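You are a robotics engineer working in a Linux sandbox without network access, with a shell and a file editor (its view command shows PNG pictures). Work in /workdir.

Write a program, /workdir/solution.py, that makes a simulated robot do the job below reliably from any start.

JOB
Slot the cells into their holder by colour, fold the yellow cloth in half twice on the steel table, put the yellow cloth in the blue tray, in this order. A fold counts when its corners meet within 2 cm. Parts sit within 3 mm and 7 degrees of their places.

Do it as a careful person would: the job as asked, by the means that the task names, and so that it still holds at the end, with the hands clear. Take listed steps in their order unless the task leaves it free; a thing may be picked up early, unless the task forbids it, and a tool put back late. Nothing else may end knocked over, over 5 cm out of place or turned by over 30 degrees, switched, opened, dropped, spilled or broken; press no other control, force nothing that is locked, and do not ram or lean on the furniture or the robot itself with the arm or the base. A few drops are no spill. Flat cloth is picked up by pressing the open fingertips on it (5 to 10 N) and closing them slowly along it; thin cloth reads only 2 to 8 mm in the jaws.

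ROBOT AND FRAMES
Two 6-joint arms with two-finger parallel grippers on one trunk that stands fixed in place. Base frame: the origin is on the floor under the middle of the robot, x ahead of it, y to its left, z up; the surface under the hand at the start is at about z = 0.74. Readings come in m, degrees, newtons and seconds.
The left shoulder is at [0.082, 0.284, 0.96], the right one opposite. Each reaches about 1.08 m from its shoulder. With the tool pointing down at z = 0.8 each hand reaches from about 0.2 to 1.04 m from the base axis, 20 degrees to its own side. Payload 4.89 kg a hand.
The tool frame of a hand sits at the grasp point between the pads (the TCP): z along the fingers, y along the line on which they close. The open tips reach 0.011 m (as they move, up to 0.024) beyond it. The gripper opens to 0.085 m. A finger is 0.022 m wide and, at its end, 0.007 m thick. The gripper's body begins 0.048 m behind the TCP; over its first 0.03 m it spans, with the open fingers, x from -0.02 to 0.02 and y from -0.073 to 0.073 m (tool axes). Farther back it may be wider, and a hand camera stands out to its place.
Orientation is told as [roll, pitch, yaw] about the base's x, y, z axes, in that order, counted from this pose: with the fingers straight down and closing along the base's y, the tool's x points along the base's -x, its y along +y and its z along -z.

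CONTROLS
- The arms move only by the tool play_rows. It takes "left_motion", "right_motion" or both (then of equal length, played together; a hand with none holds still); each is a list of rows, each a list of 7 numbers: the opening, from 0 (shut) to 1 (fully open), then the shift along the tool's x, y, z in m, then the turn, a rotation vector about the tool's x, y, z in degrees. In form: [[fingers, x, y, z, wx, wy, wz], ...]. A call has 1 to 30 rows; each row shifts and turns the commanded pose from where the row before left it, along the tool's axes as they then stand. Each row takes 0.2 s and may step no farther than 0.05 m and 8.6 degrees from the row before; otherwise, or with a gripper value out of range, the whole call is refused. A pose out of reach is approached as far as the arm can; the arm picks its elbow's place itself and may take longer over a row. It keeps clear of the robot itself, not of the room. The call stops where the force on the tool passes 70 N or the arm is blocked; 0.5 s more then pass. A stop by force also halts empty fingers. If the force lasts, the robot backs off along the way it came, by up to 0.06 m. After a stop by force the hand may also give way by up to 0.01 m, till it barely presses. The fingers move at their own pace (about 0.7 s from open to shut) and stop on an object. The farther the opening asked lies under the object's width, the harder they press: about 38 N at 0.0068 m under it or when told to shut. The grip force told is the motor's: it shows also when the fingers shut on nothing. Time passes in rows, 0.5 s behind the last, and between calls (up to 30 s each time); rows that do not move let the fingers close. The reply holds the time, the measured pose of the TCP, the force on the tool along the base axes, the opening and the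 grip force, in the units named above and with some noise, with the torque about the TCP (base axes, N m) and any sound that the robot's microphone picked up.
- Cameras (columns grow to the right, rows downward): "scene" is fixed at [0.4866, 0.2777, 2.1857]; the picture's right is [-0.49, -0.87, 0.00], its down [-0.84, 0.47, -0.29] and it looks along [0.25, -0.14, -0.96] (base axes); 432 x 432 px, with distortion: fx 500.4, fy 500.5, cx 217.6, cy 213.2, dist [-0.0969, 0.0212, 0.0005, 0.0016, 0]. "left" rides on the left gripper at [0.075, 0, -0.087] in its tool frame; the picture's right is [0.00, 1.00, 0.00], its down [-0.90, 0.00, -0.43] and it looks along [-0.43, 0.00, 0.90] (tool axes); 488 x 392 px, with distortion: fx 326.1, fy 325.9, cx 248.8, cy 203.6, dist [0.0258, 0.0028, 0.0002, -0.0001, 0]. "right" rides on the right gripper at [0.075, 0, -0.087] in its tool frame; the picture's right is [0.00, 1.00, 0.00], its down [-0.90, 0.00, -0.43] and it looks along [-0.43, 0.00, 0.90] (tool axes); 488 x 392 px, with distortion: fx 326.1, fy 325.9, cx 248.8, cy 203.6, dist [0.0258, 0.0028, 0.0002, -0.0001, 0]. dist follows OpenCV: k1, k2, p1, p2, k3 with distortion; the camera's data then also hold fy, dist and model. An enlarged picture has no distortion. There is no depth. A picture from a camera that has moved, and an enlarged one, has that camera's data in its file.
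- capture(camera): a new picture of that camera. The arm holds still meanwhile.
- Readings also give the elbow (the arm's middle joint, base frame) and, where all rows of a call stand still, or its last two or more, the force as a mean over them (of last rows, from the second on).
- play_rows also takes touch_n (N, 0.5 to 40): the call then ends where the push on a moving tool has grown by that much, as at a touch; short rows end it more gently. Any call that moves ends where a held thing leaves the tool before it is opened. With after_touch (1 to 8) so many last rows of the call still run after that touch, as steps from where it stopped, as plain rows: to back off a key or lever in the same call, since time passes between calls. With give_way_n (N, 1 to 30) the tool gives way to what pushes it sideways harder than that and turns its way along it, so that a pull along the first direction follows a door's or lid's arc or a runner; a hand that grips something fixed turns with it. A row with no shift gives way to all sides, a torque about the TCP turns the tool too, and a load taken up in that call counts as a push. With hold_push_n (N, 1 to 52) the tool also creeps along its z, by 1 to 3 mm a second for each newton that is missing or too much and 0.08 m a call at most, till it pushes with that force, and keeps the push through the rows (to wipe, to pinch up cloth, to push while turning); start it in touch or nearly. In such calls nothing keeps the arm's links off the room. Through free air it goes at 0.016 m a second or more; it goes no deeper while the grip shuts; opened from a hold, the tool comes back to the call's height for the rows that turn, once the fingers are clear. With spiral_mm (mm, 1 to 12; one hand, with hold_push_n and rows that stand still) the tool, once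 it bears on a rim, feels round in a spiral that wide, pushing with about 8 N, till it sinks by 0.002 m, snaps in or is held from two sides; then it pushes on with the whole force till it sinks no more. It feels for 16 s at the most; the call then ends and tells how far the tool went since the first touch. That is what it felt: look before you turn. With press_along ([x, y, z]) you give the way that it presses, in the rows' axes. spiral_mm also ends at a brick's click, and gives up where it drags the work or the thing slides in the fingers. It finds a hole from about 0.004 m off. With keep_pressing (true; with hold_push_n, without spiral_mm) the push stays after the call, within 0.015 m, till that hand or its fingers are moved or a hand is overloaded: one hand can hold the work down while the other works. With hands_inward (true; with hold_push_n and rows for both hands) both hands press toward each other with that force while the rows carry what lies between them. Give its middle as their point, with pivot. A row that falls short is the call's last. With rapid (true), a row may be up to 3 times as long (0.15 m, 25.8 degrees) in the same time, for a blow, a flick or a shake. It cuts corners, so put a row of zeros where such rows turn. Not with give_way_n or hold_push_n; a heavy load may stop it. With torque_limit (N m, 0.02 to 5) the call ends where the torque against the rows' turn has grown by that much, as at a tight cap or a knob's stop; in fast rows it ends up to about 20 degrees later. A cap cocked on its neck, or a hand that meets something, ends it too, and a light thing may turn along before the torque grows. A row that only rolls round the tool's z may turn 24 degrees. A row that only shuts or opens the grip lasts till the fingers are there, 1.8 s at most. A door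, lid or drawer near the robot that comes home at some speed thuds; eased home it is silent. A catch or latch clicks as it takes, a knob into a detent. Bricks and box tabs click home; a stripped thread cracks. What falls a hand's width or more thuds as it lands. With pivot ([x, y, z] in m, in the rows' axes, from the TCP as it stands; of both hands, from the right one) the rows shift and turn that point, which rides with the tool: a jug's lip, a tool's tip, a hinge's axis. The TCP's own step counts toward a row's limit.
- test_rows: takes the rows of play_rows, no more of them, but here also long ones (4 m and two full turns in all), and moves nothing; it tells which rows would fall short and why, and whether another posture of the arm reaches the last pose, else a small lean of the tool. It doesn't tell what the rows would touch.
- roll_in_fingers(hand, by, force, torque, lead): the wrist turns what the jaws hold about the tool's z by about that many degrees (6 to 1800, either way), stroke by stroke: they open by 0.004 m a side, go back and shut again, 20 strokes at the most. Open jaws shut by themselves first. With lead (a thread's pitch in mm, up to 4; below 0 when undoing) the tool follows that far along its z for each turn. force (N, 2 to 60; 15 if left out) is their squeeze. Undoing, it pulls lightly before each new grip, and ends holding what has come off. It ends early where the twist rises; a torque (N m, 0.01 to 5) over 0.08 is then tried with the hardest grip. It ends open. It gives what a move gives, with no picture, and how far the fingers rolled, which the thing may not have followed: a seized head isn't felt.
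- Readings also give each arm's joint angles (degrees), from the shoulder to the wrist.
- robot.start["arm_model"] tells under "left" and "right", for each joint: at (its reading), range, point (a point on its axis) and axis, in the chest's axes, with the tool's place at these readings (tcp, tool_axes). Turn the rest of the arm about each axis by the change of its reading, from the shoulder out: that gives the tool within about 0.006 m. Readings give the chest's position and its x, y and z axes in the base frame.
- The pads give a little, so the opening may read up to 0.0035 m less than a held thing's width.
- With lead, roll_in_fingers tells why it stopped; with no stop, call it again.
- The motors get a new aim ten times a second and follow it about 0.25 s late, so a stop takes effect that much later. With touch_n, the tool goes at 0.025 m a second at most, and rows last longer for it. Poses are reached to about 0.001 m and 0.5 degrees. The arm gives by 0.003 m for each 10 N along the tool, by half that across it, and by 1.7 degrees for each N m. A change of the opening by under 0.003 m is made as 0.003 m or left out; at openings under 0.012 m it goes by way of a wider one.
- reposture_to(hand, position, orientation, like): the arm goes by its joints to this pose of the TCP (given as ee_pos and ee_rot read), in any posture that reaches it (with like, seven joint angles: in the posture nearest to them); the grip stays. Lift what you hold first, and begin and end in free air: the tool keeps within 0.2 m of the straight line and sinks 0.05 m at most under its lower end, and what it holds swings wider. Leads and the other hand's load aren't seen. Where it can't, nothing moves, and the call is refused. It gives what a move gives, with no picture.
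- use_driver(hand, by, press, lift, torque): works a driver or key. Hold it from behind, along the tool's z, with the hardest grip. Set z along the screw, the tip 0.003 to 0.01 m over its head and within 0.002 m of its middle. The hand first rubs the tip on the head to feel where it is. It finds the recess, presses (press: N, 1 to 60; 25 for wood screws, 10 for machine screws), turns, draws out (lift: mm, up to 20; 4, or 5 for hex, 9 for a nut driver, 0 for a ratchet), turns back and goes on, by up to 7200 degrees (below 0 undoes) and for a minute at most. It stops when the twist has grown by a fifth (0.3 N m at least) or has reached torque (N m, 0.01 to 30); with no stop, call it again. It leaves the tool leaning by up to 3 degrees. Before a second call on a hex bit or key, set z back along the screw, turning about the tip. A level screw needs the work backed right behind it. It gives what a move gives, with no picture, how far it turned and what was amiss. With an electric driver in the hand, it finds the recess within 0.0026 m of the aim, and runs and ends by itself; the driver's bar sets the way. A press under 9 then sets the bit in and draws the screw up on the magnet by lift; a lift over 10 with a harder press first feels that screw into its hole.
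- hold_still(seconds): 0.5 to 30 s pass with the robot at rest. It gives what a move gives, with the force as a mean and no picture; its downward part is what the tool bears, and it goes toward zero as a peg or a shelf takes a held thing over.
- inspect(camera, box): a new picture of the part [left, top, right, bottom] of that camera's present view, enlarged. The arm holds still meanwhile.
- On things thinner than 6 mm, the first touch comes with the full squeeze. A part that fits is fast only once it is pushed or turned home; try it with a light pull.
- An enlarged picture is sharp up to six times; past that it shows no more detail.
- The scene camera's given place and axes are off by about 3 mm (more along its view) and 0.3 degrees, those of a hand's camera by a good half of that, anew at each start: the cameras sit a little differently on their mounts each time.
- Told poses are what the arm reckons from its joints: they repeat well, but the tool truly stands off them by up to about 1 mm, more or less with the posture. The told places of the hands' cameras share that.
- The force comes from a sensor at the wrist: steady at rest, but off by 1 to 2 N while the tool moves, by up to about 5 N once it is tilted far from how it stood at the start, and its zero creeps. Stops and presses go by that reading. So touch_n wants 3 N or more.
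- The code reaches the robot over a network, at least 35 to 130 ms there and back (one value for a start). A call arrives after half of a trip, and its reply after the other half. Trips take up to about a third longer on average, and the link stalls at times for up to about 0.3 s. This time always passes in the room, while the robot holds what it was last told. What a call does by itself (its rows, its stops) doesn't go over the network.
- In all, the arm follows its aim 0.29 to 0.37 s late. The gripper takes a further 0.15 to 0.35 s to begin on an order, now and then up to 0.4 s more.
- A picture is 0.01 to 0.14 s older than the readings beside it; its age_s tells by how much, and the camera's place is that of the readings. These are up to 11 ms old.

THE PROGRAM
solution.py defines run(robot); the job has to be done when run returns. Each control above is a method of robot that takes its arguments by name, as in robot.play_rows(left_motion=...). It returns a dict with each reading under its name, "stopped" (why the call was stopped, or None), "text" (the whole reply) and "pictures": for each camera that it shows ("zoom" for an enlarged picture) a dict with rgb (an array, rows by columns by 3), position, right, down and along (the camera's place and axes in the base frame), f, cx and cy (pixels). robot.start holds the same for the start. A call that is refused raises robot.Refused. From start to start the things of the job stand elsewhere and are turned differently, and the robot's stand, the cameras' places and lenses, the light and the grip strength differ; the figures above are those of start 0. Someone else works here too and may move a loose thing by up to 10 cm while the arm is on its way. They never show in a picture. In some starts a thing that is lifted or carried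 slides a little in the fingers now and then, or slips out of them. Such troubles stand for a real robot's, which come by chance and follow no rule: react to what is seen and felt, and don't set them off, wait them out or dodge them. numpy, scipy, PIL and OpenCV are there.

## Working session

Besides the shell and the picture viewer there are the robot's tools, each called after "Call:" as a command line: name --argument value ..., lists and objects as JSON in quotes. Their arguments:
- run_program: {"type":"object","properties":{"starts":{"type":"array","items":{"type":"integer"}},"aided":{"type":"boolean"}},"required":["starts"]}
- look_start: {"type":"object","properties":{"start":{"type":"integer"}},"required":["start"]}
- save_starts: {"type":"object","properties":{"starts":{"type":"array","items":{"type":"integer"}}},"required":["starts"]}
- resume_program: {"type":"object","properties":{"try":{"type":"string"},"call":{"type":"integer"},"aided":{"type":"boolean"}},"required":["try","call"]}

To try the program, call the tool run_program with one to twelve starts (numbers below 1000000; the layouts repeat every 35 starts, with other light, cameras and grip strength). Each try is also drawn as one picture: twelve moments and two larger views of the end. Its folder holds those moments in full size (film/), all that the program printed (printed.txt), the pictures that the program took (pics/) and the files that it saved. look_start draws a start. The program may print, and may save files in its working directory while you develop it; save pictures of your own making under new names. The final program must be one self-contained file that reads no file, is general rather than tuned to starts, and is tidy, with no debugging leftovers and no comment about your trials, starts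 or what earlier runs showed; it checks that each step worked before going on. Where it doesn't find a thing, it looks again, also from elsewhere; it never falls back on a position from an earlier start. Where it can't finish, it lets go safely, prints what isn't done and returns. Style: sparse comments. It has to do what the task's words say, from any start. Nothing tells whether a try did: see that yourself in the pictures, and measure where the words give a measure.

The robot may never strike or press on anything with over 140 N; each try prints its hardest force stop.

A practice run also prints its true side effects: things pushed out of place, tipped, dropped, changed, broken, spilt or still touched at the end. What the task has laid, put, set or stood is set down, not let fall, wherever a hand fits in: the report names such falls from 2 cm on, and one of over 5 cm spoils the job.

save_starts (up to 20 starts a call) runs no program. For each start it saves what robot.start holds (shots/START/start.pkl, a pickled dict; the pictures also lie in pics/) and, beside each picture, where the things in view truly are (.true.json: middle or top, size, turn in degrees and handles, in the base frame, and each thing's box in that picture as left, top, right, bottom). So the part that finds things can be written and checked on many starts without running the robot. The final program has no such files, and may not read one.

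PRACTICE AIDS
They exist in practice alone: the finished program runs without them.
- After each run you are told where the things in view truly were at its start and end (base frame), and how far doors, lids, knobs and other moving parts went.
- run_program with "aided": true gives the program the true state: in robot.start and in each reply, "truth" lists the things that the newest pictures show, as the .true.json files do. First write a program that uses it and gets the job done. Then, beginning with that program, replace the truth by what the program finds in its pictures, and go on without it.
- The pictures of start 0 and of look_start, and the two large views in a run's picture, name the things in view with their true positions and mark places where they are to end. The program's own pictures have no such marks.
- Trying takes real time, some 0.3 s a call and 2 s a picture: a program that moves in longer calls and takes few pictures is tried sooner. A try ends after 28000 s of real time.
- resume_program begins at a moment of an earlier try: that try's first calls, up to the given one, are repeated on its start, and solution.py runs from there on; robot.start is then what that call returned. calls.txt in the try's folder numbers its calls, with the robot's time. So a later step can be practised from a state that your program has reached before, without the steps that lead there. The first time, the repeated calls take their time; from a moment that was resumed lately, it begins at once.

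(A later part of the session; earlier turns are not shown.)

```bash
cd /workdir && cat src/f_cloth.py
```

```text
# ---------------------------------------------------------------- folding the cloth

PINCH = 0.045
OVERHANG = 0.025
INSET = 0.02


class Cloth:
    """Hand places are given from the table's edge (x) and its top (z)."""

    def __init__(self, arms, bench):
        self.arms, self.bench = arms, bench
        self.middle = None
        self.folds = 0
        self.crease = 0.0
        self.doubted = False
        self.spreads = 0
        self.spoilt = []

    def lane(self, half):
        """The y nearest the robot's middle where this half width fits between the tray and the holder."""
        low, high = self.bench.tray[0][1] + 0.113 + half, self.bench.holder[0][1] - HOLDER[1] / 2 - half
        return float(np.clip(0, low, high)) if low < high else (low + high) / 2

    def fold_and_stow(self):
        self.find()
        self.bench.feel_edge(self.bench.tray[0][1] + 0.1)
        for _ in range(10):
            try:
                outline = self.look()
                if self.folds == 2 and outline.is_oblong(SIZE / 2, SIZE / 2):
                    if self.stow(outline):
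                        return
                elif self.folds == 1 and outline.is_oblong(SIZE / 2, SIZE):
                    self.second_fold(outline)
                else:
                    self.folds = 0
                    if outline.halfway():
                        self.first_fold(outline)
                    elif self.spreads % 3 == 2 or not self.spread(outline):
                        self.shake_out(outline)
            except Trouble as trouble:
                print("Trying the cloth again:", trouble)
                note("TROUBLE", trouble)  #dbg
                self.let_go()
        raise Trouble("the cloth is not folded and in the tray")

    def find(self):
        bench = self.bench
        for shift in ((0, -0.1, 0), (-0.1, 0, 0.08)):
            views = bench.overview(shift)
            bench.tray = find_tray(views, bench.top) or bench.tray
            found = outlines(vote(views, ROOM, bench.top, is_cloth), ROOM, opening=0.012)
            if found:
                self.middle = bounds(found[0])[0]
                return
        raise Trouble("the cloth is not in sight")

    def seen_in(self, view, middle, reach, rise=0.002):
        grid = Grid(middle - reach, middle + reach, 0.001)
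        found = outlines(vote([view], grid, self.bench.top + rise, is_cloth), grid, 0.002, 0.002)
        return Outline(found[0]) if found and cv2.contourArea(found[0]) > 0.001 else None

    def look(self, distance=0.5):
        bench = self.bench
        self.arms.move({"left": (*bench.parked("left"), OPEN)})
        for _ in range(4):
            view = bench.view_of("right", at(self.middle, bench.top), distance, -10)
            outline = self.seen_in(view, self.middle, 0.3)
            if outline is None:
                self.find()
                continue
            aimed, self.middle = self.middle, outline.middle
            note("look", outline.middle - [bench.edge, 0], outline.size, outline.yaw, outline.area / outline.size.prod(), true_corners(self))  #dbg
            if np.linalg.norm(aimed - outline.middle) < 0.05:
                return outline
        raise Trouble("the cloth is not in sight")

    def holding(self):
        return [h for h in HANDS if self.arms.opening[h] == 0 and self.arms.width(h) > 0.0006]

    def require(self, *hands):
        note("  widths", [self.arms.width(h) for h in hands])  #dbg
        if not set(hands) <= set(self.holding()):
            raise Trouble("it is not in the fingers")

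    def pair(self, x, y, z, half, rots, yaw=0.0, opening=None):
        """Both hands side by side, their fingertips about the given middle."""
        middle, aside = np.array([self.bench.edge + x, y, self.bench.top + z]), at(heading(yaw + 90), 0.0) * half
        more = () if opening is None else (opening,)
        return {h: by_tips(middle + SIDE[h] * aside, turn("z", yaw) @ rots[h]) + more for h in HANDS}

    def pinch(self, outline, spots):
        """Each spot is a place and a hand's yaw."""
        arms, top = self.arms, self.bench.top

        def over(z):
            return {h: (*by_tips(at(xy, top + z), downward(yaw)), PINCH) for h, (xy, yaw) in spots.items()}

        arms.move(over(0.14), over(0.075))
        hand, (xy, _) = next(iter(spots.items()))
        near = Grid(xy - 0.02, xy + 0.02, 0.002).xy.reshape(-1, 2)
        expected = [cv2.pointPolygonTest(np.float32(outline.points), tuple(p), False) > 0 for p in near]
        agreed = np.mean(is_cloth(arms.look(hand).sample(at(near, top + 0.002))) == expected)
        note("  agreed", agreed)  #dbg
        self.doubted = agreed < 0.7 and not self.doubted
        if self.doubted:
            raise Trouble("it has moved")
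        self.spoilt += [xy for xy, _ in spots.values()]
        arms.move(over(0.015))
        arms.move(over(0.002), step=0.005, touch_n=6)
        rows = [[f * PINCH / OPEN] + [0.0] * 6 for f in (1, *np.linspace(1, 0, 8), 0, 0)]
        arms.call("play_rows", **{h + "_motion": rows for h in spots}, hold_push_n=7)
        arms.opening.update({h: 0.0 for h in spots})
        self.require(*spots)
        return over

    def can_pinch(self, hand, xy, yaw):
        bench = self.bench
        tips = xy + np.outer((-0.03, 0.03), heading(yaw + 90))
        clear = all(tip[0] > bench.edge + 0.008 and np.abs(tip - bench.tray[0]).max() > 0.125
                    and not bench.on_holder(at(tip, bench.top), 0.02) for tip in tips)
        fresh = sum(np.linalg.norm(xy - old) < 0.012 for old in self.spoilt) < 2
        return clear and fresh and self.arms.reaches(hand, *by_tips(at(xy, bench.top), downward(yaw)), spare=0.003)

    def corner_grips(self, outline, index, hand, facing):
        """Pinches along the corner's bisector, each with the yaw that turns the bisector to the facing."""
        inward = outline.inward(index)
        xy = outline[index] + (PINCH / 2 + 0.002) * inward
        for final in (-90 * SIDE[hand], 90 * SIDE[hand]):
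            yaw = final + wrap(bearing(inward) - facing)
            rolls = [self.arms.joints(hand, at(xy, self.bench.top), downward(angle))[2] for angle in (yaw, final)]
            if self.can_pinch(hand, xy, yaw) and abs(rolls[0] - rolls[1]) < 170:
                yield xy, yaw, final

    def hem_grips(self, outline):
        for ends in outline.hems():
            facing = 180 * (outline[ends[0]][1] < outline[ends[1]][1])
            choices = [self.corner_grips(outline, i, h, facing) for h, i in zip(HANDS, ends[::-1] if facing else ends)]
            for left, right in itertools.product(*choices):
                grips, gap = dict(zip(HANDS, (left, right))), left[0] - right[0]
                low = {h: (at(xy, 0.0), downward(yaw)) for h, (xy, yaw, _) in grips.items()}
                half = min(0.11, np.linalg.norm(gap) / 2 + 0.015)
                high = self.pair(0.06, 0, 0, half, {h: downward(grips[h][2]) for h in HANDS})
                if abs(bearing(gap) - 90) < 65 and self.arms.apart(low) and self.arms.apart(high):
                    return grips, half
        return None, 0

    def spread(self, outline):
        """Takes two neighbouring corners, pulls their edge taut and draws the cloth over the table's edge."""
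        arms, bench, y = self.arms, self.bench, self.lane(0.175)
        grips, half = self.hem_grips(outline)
        note("spread", grips, [(outline[i].round(3), round(m, 2)) for i, m in outline.corners()])  #dbg
        if not grips:
            return False
        self.pinch(outline, {h: grip[:2] for h, grip in grips.items()})
        level = {h: downward(grip[2]) for h, grip in grips.items()}
        leaning = {h: turn("y", -20) @ rot for h, rot in level.items()}
        arms.move({**{h: (arms.pose(h)[0] + 0.06 * UP, None) for h in HANDS}, "step": 0.02},
                  self.pair(0.06, y, 0.335, half, level), step=0.035)
        self.require(*HANDS)
        self.spreads, self.spoilt = self.spreads + 1, []
        half = self.stretch()
        arms.move(self.pair(-0.05, y, 0.34, half, level), self.pair(-0.05, y, 0.18, half, level),
                  {**self.pair(0.13, y, 0.085, half, leaning), "step": 0.03},
                  {**self.pair(0.3, y, 0.018, half, leaning), "step": 0.03})
        self.require(*HANDS)
        arms.move({**{h: (None, None, 0.04) for h in HANDS}, "rows": 3}, self.pair(0.3, y, 0.12, half, leaning),
                  self.pair(0.2, y, 0.25, 0.2, level))
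        self.middle = np.array([bench.edge + 0.16, y])
        return True

    def shake_out(self, outline):
        """Lifts it by one tip, or else anywhere on its rim, and lays it down afresh."""
        tips = [i for i, _ in sorted(outline.corners(), key=lambda tip: -tip[1])]
        for index in (*tips, *range(0, len(outline.points), 30)):
            xy, yaw = outline[index] + (PINCH / 2 + 0.002) * outline.inward(index), wrap(bearing(outline.inward(index)) + 90, 180)
            hand = "left" if xy[1] > 0 else "right"
            if self.can_pinch(hand, xy, yaw):
                break
        else:
            raise Trouble("it cannot be reached")
        note("shake", hand, xy, yaw)  #dbg
        if hand == "left":
            self.arms.move({"right": self.bench.parked("right")})
        self.pinch(outline, {hand: (xy, yaw)})
        self.lay_down([hand])
        self.spreads, self.spoilt = 0, []
        self.bench.withdraw(hand)

    def stretch(self):
        """Parts the hands till the edge between them is taut; gives half their distance."""
        arms = self.arms
        for _ in range(24):
            pull = (arms.force("right") - arms.force("left"))[1] / 2
            half = (arms.pose("left")[0] - arms.pose("right")[0])[1] / 2
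            if pull > 2.0 or half > SIZE / 2 - 0.005:
                break
            gain = 0.006 if pull < 0.7 else 0.002
            arms.move({h: (arms.pose(h)[0] + [0, SIDE[h] * gain, 0], None) for h in HANDS})
        note("  stretch", 2 * half, pull)  #dbg
        return half

    def first_fold(self, outline):
        """Lifts it by the middles of two sides, so that it hangs double, and lays it down again."""
        arms, y = self.arms, self.lane(0.175)
        middles, ahead = outline.halfway()
        spots = {h: (middles[h] - SIDE[h] * 0.016 * across(ahead), bearing(ahead) - 90 * SIDE[h]) for h in HANDS}
        note("first", spots)  #dbg
        if not all(self.can_pinch(h, *spot) for h, spot in spots.items()):
            return self.spread(outline) or self.shake_out(outline)
        over = self.pinch(outline, spots)
        rots, half = {h: downward(-90 * SIDE[h]) for h in HANDS}, SIZE / 2 - 0.012

        def lifted(z, step):
            return {**{h: pose[:2] for h, pose in over(z).items()}, "step": step}

        arms.move(lifted(0.035, 0.015), lifted(0.185, 0.03), self.pair(-0.03, y, 0.19, half, rots), step=0.035)
        self.require(*HANDS)
        arms.move(*[self.pair(x, y, z, half, rots) for x, z in ((-0.03, 0.1), (0.09, 0.04), (0.18, 0.008))], step=0.025)
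        self.require(*HANDS)
        arms.move({**{h: (None, None, 0.021) for h in HANDS}, "rows": 3},
                  {**self.pair(0.18, y, 0.11, half, rots), "step": 0.03}, self.pair(0.15, y, 0.25, 0.2, rots))
        self.folds, self.spreads, self.spoilt, self.middle = 1, 0, [], np.array([self.bench.edge + 0.11, y])

    def slide(self, start, yaw, end, angle, rise=0.0):
        """Presses the open fingertips on the folded cloth and moves it bodily."""
        arms, z = self.arms, self.bench.top + rise
        note("slide", start, yaw, end, angle)  #dbg
        arms.move({"right": (at(start, z + 0.07), downward(yaw), OPEN)}, {"right": (at(start, z + 0.017), None), "step": 0.02})
        arms.move({"right": (None, None), "rows": 3}, hold_push_n=4)
        arms.move({"right": (at(end, arms.pose("right")[0][2]), downward(yaw + angle * 1.02))}, step=0.015, swing=5, hold_push_n=4)
        arms.move({"right": (at(end, z + 0.07), None)}, step=0.03)
        self.middle, self.crease = np.array(end), self.crease + angle

    def scoop(self, spots):
        """Brings a finger under the overhanging cloth and shuts the other one on it; a spot is a y and a rotation."""
        arms, bench = self.arms, self.bench

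        def under(x, z, width, opening):
            way = {}
            for h, (y, rot) in spots.items():
                lower = np.array([bench.edge - 0.002 - 0.011 * abs(rot[0, 0]) + x, y, bench.top + z])
                way[h] = (*by_tips(lower + rot[:, 1] * np.sign(rot[2, 1]) * width / 2, rot, width), opening)
            return way

        arms.move({h: ([bench.edge - 0.04, y + 0.09 * SIDE[h] * (len(spots) - 1), bench.top + 0.21],
                       downward(-90 * np.sign(rot[1, 0])), 0.05) for h, (y, rot) in spots.items()})
        arms.move(under(-0.05, 0.04, 0.05, 0.05), under(-0.035, -0.025, 0.05, 0.05))
        arms.move({**under(-0.003, -0.025, 0.05, 0.05), "step": 0.02}, {**under(0, -0.015, 0.05, 0.05), "step": 0.01},
                  {**under(0, 0.002, 0.05, 0.05), "step": 0.01})
        note("  under", [arms.force(h) for h in spots])  #dbg
        widths = np.linspace(0.05, 0, 8)
        arms.move(*[under(0, 0.002, max(a, 0.003), b) for a, b in zip(widths, [*widths[1:], 0])], rest=2)
        self.require(*spots)

    def overhang(self, outline, yaw, length, y):
        """Slides the side that faces against the yaw over the table's edge; gives the ends of that side."""
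        edge = self.bench.edge
        for tries in range(4):
            quad = outline.quad(yaw)
            sides = quad[[3, 2]] - quad[:2]
            yaw = bearing(sides.sum(0))
            if tries == 0 and quad[:, 0].min() > edge:
                length = np.linalg.norm(sides, axis=1)[:, None]
            ends = quad[[3, 2]] - length * heading(yaw)
            note("  ends", ends - [edge, 0], yaw, np.ravel(length))  #dbg
            if np.abs(ends[:, 0] - edge + OVERHANG).max() < 0.005 and abs(ends[:, 1].mean() - y) < 0.025 and abs(yaw) < 2:
                return ends
            half = np.mean(length) / 2
            self.slide(ends.mean(0) + half * heading(yaw), yaw / 2, [edge - OVERHANG + half, y], -yaw)
            outline, yaw = self.look(0.25 + 1.2 * half), 0.0
            if not outline.is_oblong(SIZE / 2, 2 * half):
                raise Trouble("it has lost its shape")
        raise Trouble("it does not slide into place")

    def second_fold(self, outline):
        """Turns the strip till one end overhangs, clamps that end and lays it back on the other."""
        arms, bench = self.arms, self.bench
        ends = self.overhang(outline, outline.yaw - 90 * (outline.size[1] > outline.size[0]), SIZE, self.lane(0.185))
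        y, over, width = ends[:, 1].mean(), bench.edge - ends[:, 0], ends[0, 1] - ends[1, 1]
        half = width / 2 - INSET

        def both(x, z, dip, y=y, **more):
            return self.pair(x, y, z, half, {h: forward(h, dip, toe=15) for h in HANDS}, **more)

        note("fold", y, over)  #dbg
        self.scoop({h: (y + SIDE[h] * half, forward(h, 26, toe=15)) for h in HANDS})
        arms.move(both(0.01, 0.06, 45), both(0.04, 0.2, 70), both(0.01, 0.31, 90), both(-0.04, 0.31, 90), step=0.03)
        self.require(*HANDS)
        arms.move(both(-0.04, 0.2, 90), both(0.11, 0.13, 80), both(0.305, 0.05, 60), step=0.025)
        arms.move(both(0.21, 0.09, 60), both(0.1, 0.055, 70), step=0.02, rest=1)
        self.require(*HANDS)
        for z in (0.035, 0.018):
            corners = np.array([self.lower_corner(h, np.array([bench.edge + 0.04, y + SIDE[h] * width / 2])) for h in HANDS])
            tips = corners + (over[:, None] + 0.0045) * across(unit(corners[1] - corners[0]))
            yaw = bearing(tips[0] - tips[1]) - 90
            x, y = tips.mean(0) - [bench.edge, 0]
            note("  corners", corners - [bench.edge, 0], yaw, x, y, true_corners(self))  #dbg
            if abs(yaw) > 25 or abs(np.linalg.norm(corners[0] - corners[1]) - width) > 0.02:
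                raise Trouble("its lower half does not lie flat")
            arms.move(both(x + (z - 0.018), z, 70, y, yaw=yaw), step=0.012, rest=1)
        arms.look("right"); note("  down", true_corners(self))  #dbg
        arms.move(*[both(x, z, 70, y, yaw=yaw, opening=w) for w in (0.017, 0.034, 0.051, 0.068)], rest=2)
        arms.look("right"); note("  opened", true_corners(self))  #dbg
        arms.move({**both(x - 0.005, 0.06, 70, y, yaw=yaw), "step": 0.02},
                  {h: ([bench.edge, y + SIDE[h] * 0.2, bench.top + 0.21], downward(-90 * SIDE[h]), OPEN) for h in HANDS})
        self.folds, self.crease, self.middle = 2, yaw, corners.mean(0) + SIZE / 4 * heading(yaw)

    def lower_corner(self, hand, expected):
        outline = self.seen_in(self.arms.look(hand, fingers=False), expected, 0.09)
        if outline is None:
            raise Trouble("its lower half is not in sight")
        return outline[outline.farthest(heading(180 - 45 * SIDE[hand]))]

    def stow(self, outline):
        """Clamps the middle of the last crease and draws the cloth over the tray's rim."""
        arms, bench = self.arms, self.bench
        if np.abs(outline.middle - bench.tray[0]).max() < 0.11:
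            return self.settle(outline)
        yaw = self.crease + 180 + wrap(outline.yaw - self.crease, 90)
        x, y = self.overhang(outline, wrap(yaw), SIZE / 2, self.lane(0.125)).mean(0)

        def held(xy, z, dip, yaw, *opening):
            return {"right": by_tips(at(xy, bench.top + z), forward("left", dip, yaw)) + opening}

        self.scoop({"right": (y, forward("left", 26))})
        arms.move(*[held([bench.edge + x, y], z, dip, 0) for x, z, dip in ((0.01, 0.05, 45), (0.04, 0.13, 70), (0.06, 0.18, 90))],
                  step=0.025)
        self.require("right")
        middle, yaw = self.sight_tray(lambda xy: held(xy - [0.05, 0], 0.33, 90, 90))

        def along(s, z, dip, *opening):
            return held(middle + s * heading(yaw + 90), z, dip, yaw + 90, *opening)

        end = bench.edge - x + 0.006 - SIZE / 4
        arms.move(along(0.28, 0.2, 90), along(0.28, 0.15, 90), step=0.03)
        arms.move(along(0.2, 0.12, 90), along(0.1, 0.08, 80), along(0, 0.05, 70), along(end, 0.02, 70), step=0.02)
        self.require("right")
        arms.look("right"); note("  down", true_corners(self))  #dbg
        arms.move(*[along(end, 0.02, 70, w) for w in (0.017, 0.034, 0.051, 0.064)], rest=2)
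        arms.move({**along(end, 0.07, 70), "step": 0.015}, {"right": (at(middle - [0.08, 0], bench.top + 0.22), downward(), OPEN)})
        self.middle = middle
        return False

    def sight_tray(self, over):
        """Looks from above till the tray shows where it is expected."""
        bench = self.bench
        for shift in ((0, 0), (0, 0), (-0.08, 0), (0.08, 0), (0, 0)):
            self.arms.move(over(bench.tray[0] + shift), step=0.03, rest=1)
            aimed, tray = bench.tray[0] + shift, find_tray([self.arms.look("right", fingers=False)], bench.top)
            note("  tray", tray, bench.tray, true_corners(self))  #dbg
            bench.tray = tray or bench.tray
            if tray and np.linalg.norm(tray[0] - aimed) < 0.03:
                return tray
        raise Trouble("the tray is not in sight")

    def settle(self, outline):
        """Whether the cloth lies clear of the tray's rim; if not, slides it to the middle."""
        middle, yaw = self.bench.tray
        note("settle", np.abs((outline.points - middle) @ turn("z", yaw)[:2, :2]).max())  #dbg
        if np.abs((outline.points - middle) @ turn("z", yaw)[:2, :2]).max() < 0.106:
            return True
        self.slide(outline.middle, outline.yaw, middle, wrap(yaw - outline.yaw, 90), 0.006)
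        return False

    def let_go(self):
        """Lays down on the table whatever the hands still hold and takes them away."""
        arms, bench = self.arms, self.bench
        held = [h for h in self.holding() if arms.pose(h)[0][2] > bench.top + 0.07]
        for hand in HANDS:
            if hand not in held:
                bench.withdraw(hand)
        if held:
            with contextlib.suppress(Trouble):
                self.lay_down(held)
            for hand in held:
                bench.withdraw(hand)

    def lay_down(self, hands):
        arms, bench, y = self.arms, self.bench, self.lane(0.175)
        now = {h: arms.pose(h) for h in hands}
        if len(hands) == 2:
            shift = y - np.mean([now[h][0][1] for h in hands])
            path = [{h: ([bench.edge + x, now[h][0][1] + shift, bench.top + z], None) for h in hands}
                    for x, z in ((0.03, 0.35), (0.22, 0.04))]
        else:
            s, hang = SIDE[hands[0]], (0.45, 0.36, 0.18)[self.folds]
            path = [{hands[0]: ([bench.edge + x, y + s * aside * hang, bench.top + 0.03 + z * hang], downward())}
                    for x, aside, z in ((0.09, -0.1, 1), (0.09, 0.2, 0.5), (0.07, 0.55, 0))]
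        arms.move({h: (at(now[h][0], path[0][h][0][2]), None) for h in hands}, *path, step=0.03)
        self.middle = np.array([bench.edge + 0.12, y])
```

```bash
cd /workdir && cat src/b_sight.py src/c_bench.py
```

```text
# ---------------------------------------------------------------- fitting shapes to pictures

def contrast(view, ends, blur):
    """The step in tone across each of the segments; blur is in pixels."""
    image = cv2.GaussianBlur(view.tones, (0, 0), blur)
    px = view.project(ends).astype(np.float32)
    start, run = px[..., :1, :], px[..., 1:, :] - px[..., :1, :]
    normal = run[..., ::-1] * np.float32([-blur, blur]) / (np.linalg.norm(run, axis=-1, keepdims=True) + 1e-6)
    spots = start + np.linspace(0.15, 0.85, 6, dtype=np.float32)[:, None] * run
    steps = read(image, spots + normal) - read(image, spots - normal)
    halves = steps[..., :3, :].mean(-2), steps[..., 3:, :].mean(-2)
    agreed = np.sqrt(np.maximum((halves[0] * halves[1]) @ np.float32([1, 0.5, 0.3]), 0))
    return agreed / (agreed + 0.06)


def search(score, start, spans, first=9, blur=0.0006, finest=0.00035):
    """The best parameters on grids that shrink along with the blur (m) handed to score."""
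    best, spans, count = np.array(start, float), np.array(spans, float), np.broadcast_to(first, len(start))
    for _ in range(6):
        axes = [np.linspace(-s, s, n) if s else [0.0] for s, n in zip(spans, count)]
        trials = best + np.array(list(itertools.product(*axes)))
        values = score(trials, max(blur, finest))
        best = trials[np.argmax(values)]
        spans, count, blur = spans * 2.6 / (count - 1), np.full(len(best), 5), blur * 0.7
    return best, float(values.max())


def ring(length, width):
    """The sides of a level rectangle about the origin."""
    corners = at(np.array([[-1, -1], [1, -1], [1, 1], [-1, 1]]) * [length / 2, width / 2], 0.0)
    return np.stack([corners, np.roll(corners, -1, 0)], 1)


def placed(shape, origins, rots):
    return np.einsum("nij,...j->n...i", rots, shape) + origins.reshape(len(rots), *[1] * (shape.ndim - 1), 3)


def fit_level(view, shape, xy, z, yaw, reach, swing, **options):
    """Fits segments that lie on a level plane; gives their place, turn and score."""
    scale = view.scale(at(xy, z))

    def score(trials, blur):
        ends = placed(shape, at(trials[:, :2], z), turn("z", trials[:, 2:]))
        return (contrast(view, ends, max(0.8, blur * scale)) * view.shows(ends).all(-1)).mean(-1)

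    best, value = search(score, [*xy[:2], yaw], [reach, reach, swing], **options)
    return best[:2], best[2], value


def is_cloth(t):
    return (t[..., 2] > 0.6) & (np.abs(t[..., 1] - 0.14 * t[..., 2]) < 0.16)


def is_wood(t):
    return (np.abs(t[..., 2] - 0.65) < 0.33) & (np.abs(t[..., 1] - 0.5 * t[..., 2]) < 0.11)


def is_blue(t):
    return (t[..., 2] < -0.3) & (t[..., 1] < -0.1)


def disc(radius):
    size = 2 * int(round(radius)) + 1
    return cv2.getStructuringElement(cv2.MORPH_ELLIPSE, (size, size))


def vote(views, grid, z, test):
    """Where most of the views that show a spot of the plane pass the test there."""
    tally = 0
    for view in views:
        tones, shown = grid.picture(view, z)
        tally = tally + shown * (2 * test(tones) - 1)
    return tally > 0


def outlines(mask, grid, closing=0.004, opening=0.003):
    """The outlines of the mask's patches in the base frame, the largest first."""
    mask = cv2.morphologyEx(mask.astype(np.uint8), cv2.MORPH_CLOSE, disc(closing / grid.step))
    mask = cv2.morphologyEx(mask, cv2.MORPH_OPEN, disc(opening / grid.step))
    found = cv2.findContours(mask, cv2.RETR_EXTERNAL, cv2.CHAIN_APPROX_NONE)[0]
    return [grid.place(c[:, 0, ::-1]).astype(np.float32) for c in sorted(found, key=cv2.contourArea, reverse=True)]


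def bounds(outline):
    """The middle of the smallest rectangle round the points, its sizes along x and y, and its turn."""
    middle, size, angle = cv2.minAreaRect(np.float32(outline))
    yaw = wrap(angle, 90)
    return np.array(middle), np.array(size if round((angle - yaw) / 90) % 2 == 0 else size[::-1]), yaw


# ---------------------------------------------------------------- the table and what stands on it

ROOM = Grid((0.35, -0.85), (1.25, 0.85), 0.002)
HOLDER = np.array([0.096, 0.208, 0.026])
HOLES = at([(x, 0.0403 * k) for x in (0.0265, -0.0157) for k in (2, 1, 0, -1, -2)], 0.0)
TAGS = HOLES - [0.0142, 0, 0]
SLOTS = np.concatenate([ring(0.0138, 0.0138)[None] + HOLES[:, None, None],
                        ring(0.010, 0.022)[None] + TAGS[:, None, None]], 1)


def find_edge(views, top, limit):
    """The x of the table's front edge, which lies nearer than the limit."""
    total = count = 0
    for view in views:
        tones, shown = ROOM.picture(view, top)
        shown = ndimage.binary_erosion(shown, iterations=4)
        total = total + shown * np.clip(ndimage.gaussian_filter1d(tones[..., 0], 1.5, 0, order=1), -0.03, 0.03)
        count = count + shown
    x = ROOM.xy[:, 0, 0]
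    return float(x[np.argmax(np.abs((total / np.maximum(count, 1)).sum(1)) * (x < limit))])


def find_tray(views, top):
    """Its middle and turn; the cloth may cut it into two patches."""
    patches = outlines(vote(views, ROOM, top + 0.02, is_blue), ROOM, opening=0.006)[:5]
    for parts in (*itertools.combinations(patches, 2), *itertools.combinations(patches, 1)):
        middle, size, yaw = bounds(np.vstack(parts))
        if size.min() > 0.2 and size.max() < 0.255 and max(map(cv2.contourArea, parts)) > 0.005:
            return middle, yaw
    return None


def find_holder(views, top):
    """Wooden patches of the holder's size, the nearest first."""
    found = [bounds(o) for o in outlines(vote(views, ROOM, top + HOLDER[2], is_wood), ROOM, 0.012, 0.012)]
    found = [(middle + heading(yaw) * (size[0] - HOLDER[0]) / 2, yaw)
             for middle, size, yaw in found if np.abs(size - HOLDER[:2]).max() < 0.04]
    return sorted(found, key=lambda f: f[0][0])


def table_tone(view, point):
    """The tone of the bare table round the point."""
    around = at(Grid(point[:2] - 0.07, point[:2] + 0.07, 0.004).xy, point[2])
    tones = view.sample(around)[view.shows(around)]
    grey = tones[np.abs(tones[:, 1:]).max(1) < 0.2]
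    return np.median(grey, 0) if len(grey) else np.array([4.5, 0.0, 0.0])


# ---------------------------------------------------------------- cells

# A cell's frame sits in the middle of its cap's top; the label faces -x.
CELL, CAP, TALL = 0.0122, 0.0113, 0.048
SIDES = at([heading(180 + 90 * k) for k in range(4)], 0.0).round()


def box(upper, lower):
    """The edges of a stretch of the cell, and the normals of the two faces at each."""
    edges, normals = [], []
    for side, after in zip(SIDES, np.roll(SIDES, -1, 0)):
        a, b = (side - after) * CELL / 2, (side + after) * CELL / 2
        edges += [(a - upper * UP, b - upper * UP), (b - upper * UP, b - lower * UP), (a - lower * UP, b - lower * UP)]
        normals += [(side, UP), (side, after), (side, -UP)]
    return np.array(edges), np.array(normals)


CAP_BOX, GLASS_BOX = box(0, CAP), box(CAP, TALL)
LABEL = ring(0.0052, 0.0111) @ turn("y", 90) + [-0.0063, 0, -0.0171]


def box_score(view, shape, origins, rots, blur):
    ends, normals = placed(shape[0], origins, rots), placed(shape[1], 0 * origins, rots)
    sight = view.origin - ends[:, :, :1]
    facing = (normals * sight).sum(-1).max(-1) / np.linalg.norm(sight[:, :, 0], axis=-1)
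    weight = np.clip(facing * 8, 0, 1) * view.shows(ends).all(-1)
    steps = contrast(view, ends, max(0.7, blur * view.scale(origins[0])))
    return (steps * weight).sum(-1) / np.maximum(weight.sum(-1), 5)


def cap_tone(view, origin, rot):
    spots = at(list(itertools.product((-0.0025, 0, 0.0025), repeat=2)), 0.0)
    return np.median(view.sample(origin + spots @ rot.T), 0)


def unlike(a, b):
    return float(np.linalg.norm((np.asarray(a) - b) * [0.6, 1, 0.7]))


def fit_cap(views, origin, yaw, reach, swing, **options):
    """Fits a cap whose top is level and at the origin's height."""
    def score(trials, blur):
        origins, rots = at(trials[:, :2], origin[2]), turn("z", trials[:, 2:])
        return np.mean([box_score(v, CAP_BOX, origins, rots, blur) for v in views], 0)

    best, value = search(score, [*origin[:2], yaw], [reach, reach, swing], **options)
    return at(best, origin[2]), best[2], value


def cap_spots(views, grid, z):
    """Places on the plane where the views agree on a square of a cap's size, the clearest first."""
    half, span = CELL / 2 / grid.step, np.arange(-8, 9.0)
    total, count = 0, 0
    for view in views:
        tones, shown = grid.picture(view, z)
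        shown = ndimage.binary_erosion(shown, iterations=6)
        answers = []
        for yaw in range(0, 90, 15):
            sides = []
            for normal in map(heading, yaw + 90 * np.arange(4)):
                out = span[:, None] * normal[0] + span * normal[1] - half
                along = span[:, None] * normal[1] - span * normal[0]
                kernel = out * np.exp(-out ** 2 / 1.2 - (along / (0.75 * half)) ** 4)
                kernel = np.where(kernel > 0, kernel / kernel[kernel > 0].sum(), kernel / -kernel[kernel < 0].sum())
                step = cv2.filter2D(tones, -1, kernel.astype(np.float32))
                sides.append(np.log1p(np.sqrt(step ** 2 @ np.float32([1, 0.5, 0.3])) / 0.03))
            answers.append(shown * (np.mean(sides, 0) + np.min(sides, 0)) / 2)
        total, count = total + np.array(answers), count + shown
    total = total / (count + 0.4)
    best = total.max(0)
    peaks = np.argwhere((best == ndimage.maximum_filter(best, int(3 * half))) & (best > 0.9))
    return [(at(grid.place(p), z), 15.0 * total[:, p[0], p[1]].argmax(), best[tuple(p)])
            for p in sorted(peaks, key=lambda p: -best[tuple(p)])]


def lettering(view, origin, rot):
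    """For each side of the cell, how much dark print shows where a label would be; nan if unseen."""
    marks = np.full(4, np.nan)
    u, z = np.meshgrid(np.linspace(-0.005, 0.005, 50), np.linspace(-0.0143, -0.0198, 28))
    for k, side in enumerate(SIDES):
        points = origin + (side * CELL / 2 + u[..., None] * np.cross(UP, side) + z[..., None] * UP) @ rot.T
        if rot @ side @ unit(view.origin - points[14, 25]) > 0.22 and view.shows(points).all():
            patch = cv2.GaussianBlur(view.sample(points)[..., 0], (0, 0), 0.8)
            marks[k] = cv2.morphologyEx(patch, cv2.MORPH_BLACKHAT, np.ones((1, 11), np.uint8))[4:-4].mean()
    return marks


def body_side(view, origin, yaw):
    """For a lying cell, how well its glass fits in each of the four ways that it may point."""
    rots = turn("z", yaw + 90 * np.arange(4)[:, None]) @ turn("y", -90)
    return box_score(view, GLASS_BOX, origin - CELL / 2 * UP + CAP / 2 * rots[:, :, 2], rots, 0.0004)


def between_fingers(view, position, rot):
    """How far along the tool's y the picture shows the middle of the jaws."""
    y = np.arange(-200, 201) * 0.0001
    face = np.array([[(0.011, v, z) for v in y] for z in np.linspace(0.005, 0.012, 10)])
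    slope = ndimage.gaussian_filter1d(view.sample(position + face @ rot.T)[..., 0].mean(0), 2, order=1)
    middles, out = np.arange(170, 231), np.arange(72, 140)
    return y[middles[np.argmin([slope[m + out] @ slope[m - out] for m in middles])]]


def fit_label(view, origin, rot, way, reach):
    """How far along the way the held cell's label shows from where it should be."""
    shape = np.concatenate([LABEL, CAP_BOX[0][[0, 2]]]) @ rot.T

    def score(trials, blur):
        return contrast(view, shape + (origin + trials * way)[:, None, None], blur * view.scale(origin)).mean(-1)

    best, value = search(score, [0.0], [reach], first=61, blur=0.0002, finest=0.00015)
    return best[0], value


# ---------------------------------------------------------------- the workplace

# Points round the gripper and its camera, in the tool frame.
HULL = np.array(list(itertools.product([0.1], (-0.03, 0.03), (-0.11, -0.065)))
                + list(itertools.product((-0.03, 0.03), (-0.073, 0.073), [-0.05]))
                + list(itertools.product((-0.06, 0.06), (-0.06, 0.06), [-0.2])))


class Bench:
    """Knows where the table, the holder and the tray are."""

    def __init__(self, arms):
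        self.arms, self.top = arms, 0.74
        self.edge = self.tray = self.holder = self.tags = None

    def explore(self):
        views = []
        for shift in ((0, 0, 0), (0.05, -0.1, 0.05), (-0.1, 0.1, 0.08)):
            views += self.overview(np.array(shift))
            self.tray = find_tray(views, self.top)
            if self.tray and find_holder(views, self.top):
                break
        else:
            raise Trouble("the tray or the holder is not in sight")
        self.edge = find_edge(views, self.top, self.tray[0][0] - 0.13)
        self.feel_top([self.edge + 0.035, self.tray[0][1]])
        self.edge = find_edge(views, self.top, self.tray[0][0] - 0.13)
        self.study_holder(views)
        note("bench", self.top, self.edge, self.tray, self.holder)  #dbg

    def overview(self, shift=(0, 0, 0)):
        views = []
        for x, y in ((0.56, 0.2), (0.68, -0.02), (0.62, -0.24)):
            self.arms.move({h: (np.add([x, y + 0.3 * SIDE[h], self.top + 0.38], shift), downward(0, -5), OPEN)
                            for h in HANDS})
            views += [self.arms.look(h) for h in HANDS]
        return views

    def parked(self, hand):
        return np.array([0.5, 0.52 * SIDE[hand], self.top + 0.3]), downward()

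    def withdraw(self, hand):
        """Opens the hand a little and takes it up and away; a step that fails does not end this."""
        arms = self.arms
        position, rot = arms.pose(hand)
        goals = [(None, None, 0.022)] * (arms.opening[hand] < 0.02)
        if position[2] < self.top + 0.06 and abs(rot[2, 2]) < 0.6:
            position = position - [0.03, 0, 0]
            goals.append((position, None))
        if position[2] < self.top + 0.16:
            goals.append((at(position, self.top + 0.16), None))
        for goal in (*goals, (*self.parked(hand), OPEN)):
            with contextlib.suppress(Trouble):
                arms.move({hand: goal}, rest=2 * (goal[0] is None))

    def feel_top(self, xy):
        arms = self.arms
        arms.move({"right": (at(xy, self.top + 0.12), downward(), 0.0)}, {"right": (at(xy, self.top + 0.05), None)})
        if not arms.move({"right": (at(xy, self.top), None)}, step=0.003, touch_n=4):
            raise Trouble("the table is not where it seemed")
        self.top = arms.pose("right")[0][2] - tip_length(0)
        arms.move({"right": (at(xy, self.top + 0.15), None)}, {"right": (*self.parked("right"), OPEN)})

    def feel_edge(self, y):
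        arms, z = self.arms, self.top + 0.012
        arms.move({"right": ([self.edge - 0.035, y, z + 0.1], downward(), 0.0)}, {"right": ([self.edge - 0.035, y, z + 0.025], None)})
        early = arms.move({"right": ([self.edge - 0.03, y, z], None)}, step=0.005, touch_n=5)
        if early or not arms.move({"right": ([self.edge + 0.01, y, z], None)}, step=0.004, touch_n=4):
            raise Trouble("the table's edge is not where it seemed")
        self.edge = arms.pose("right")[0][0] + 0.011
        note("edge", self.edge)  #dbg
        arms.move({"right": ([self.edge - 0.03, y, z], None)}, {"right": ([self.edge - 0.03, y, z + 0.15], None)})

    def study_holder(self, views):
        """Reads the places of the holes and the colours of their tags from close by."""
        z = self.top + HOLDER[2]
        for xy, yaw in find_holder(views, self.top):
            view = self.view_of("left", at(xy, z), 0.24, -5)
            xy, yaw, score = fit_level(view, SLOTS.reshape(-1, 2, 3), xy, z, yaw, 0.014, 6, first=(21, 21, 7), blur=0.001)
            note("holder", xy, yaw, score)  #dbg
            if score > 0.5:
                self.holder = at(xy, z), yaw
                if self.tags is None:
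                    table = table_tone(view, at(xy - [0.05, 0], self.top))
                    self.tags = [cap_tone(view, p, np.eye(3)) - table for p in at(xy, z) + TAGS @ turn("z", yaw).T]
                return
        raise Trouble("the holder's holes cannot be made out")

    def hole(self, slot):
        return self.holder[0] + turn("z", self.holder[1]) @ HOLES[slot]

    def on_holder(self, point, margin=0.0):
        return (np.abs((point - self.holder[0]) @ turn("z", self.holder[1]))[:2] < HOLDER[:2] / 2 + margin).all()

    def allows(self, hand, position, rot):
        """Whether the pose is in reach and clear of the sloping leaflet behind the holder."""
        hull = position + HULL @ rot.T
        limit = self.holder[0][0] + 0.06 + 0.33 * (hull[:, 2] - self.top)
        return self.arms.reaches(hand, position, rot) and (hull[:, 0] < limit).all()

    def view_of(self, hand, point, distance, lean, yaw=0.0):
        pose = self.arms.viewpoint(hand, point, distance, yaw, lean)
        if pose is None:
            raise Trouble("no place to look from")
        self.arms.move({hand: (*pose, OPEN)})
        return self.arms.look(hand)
```

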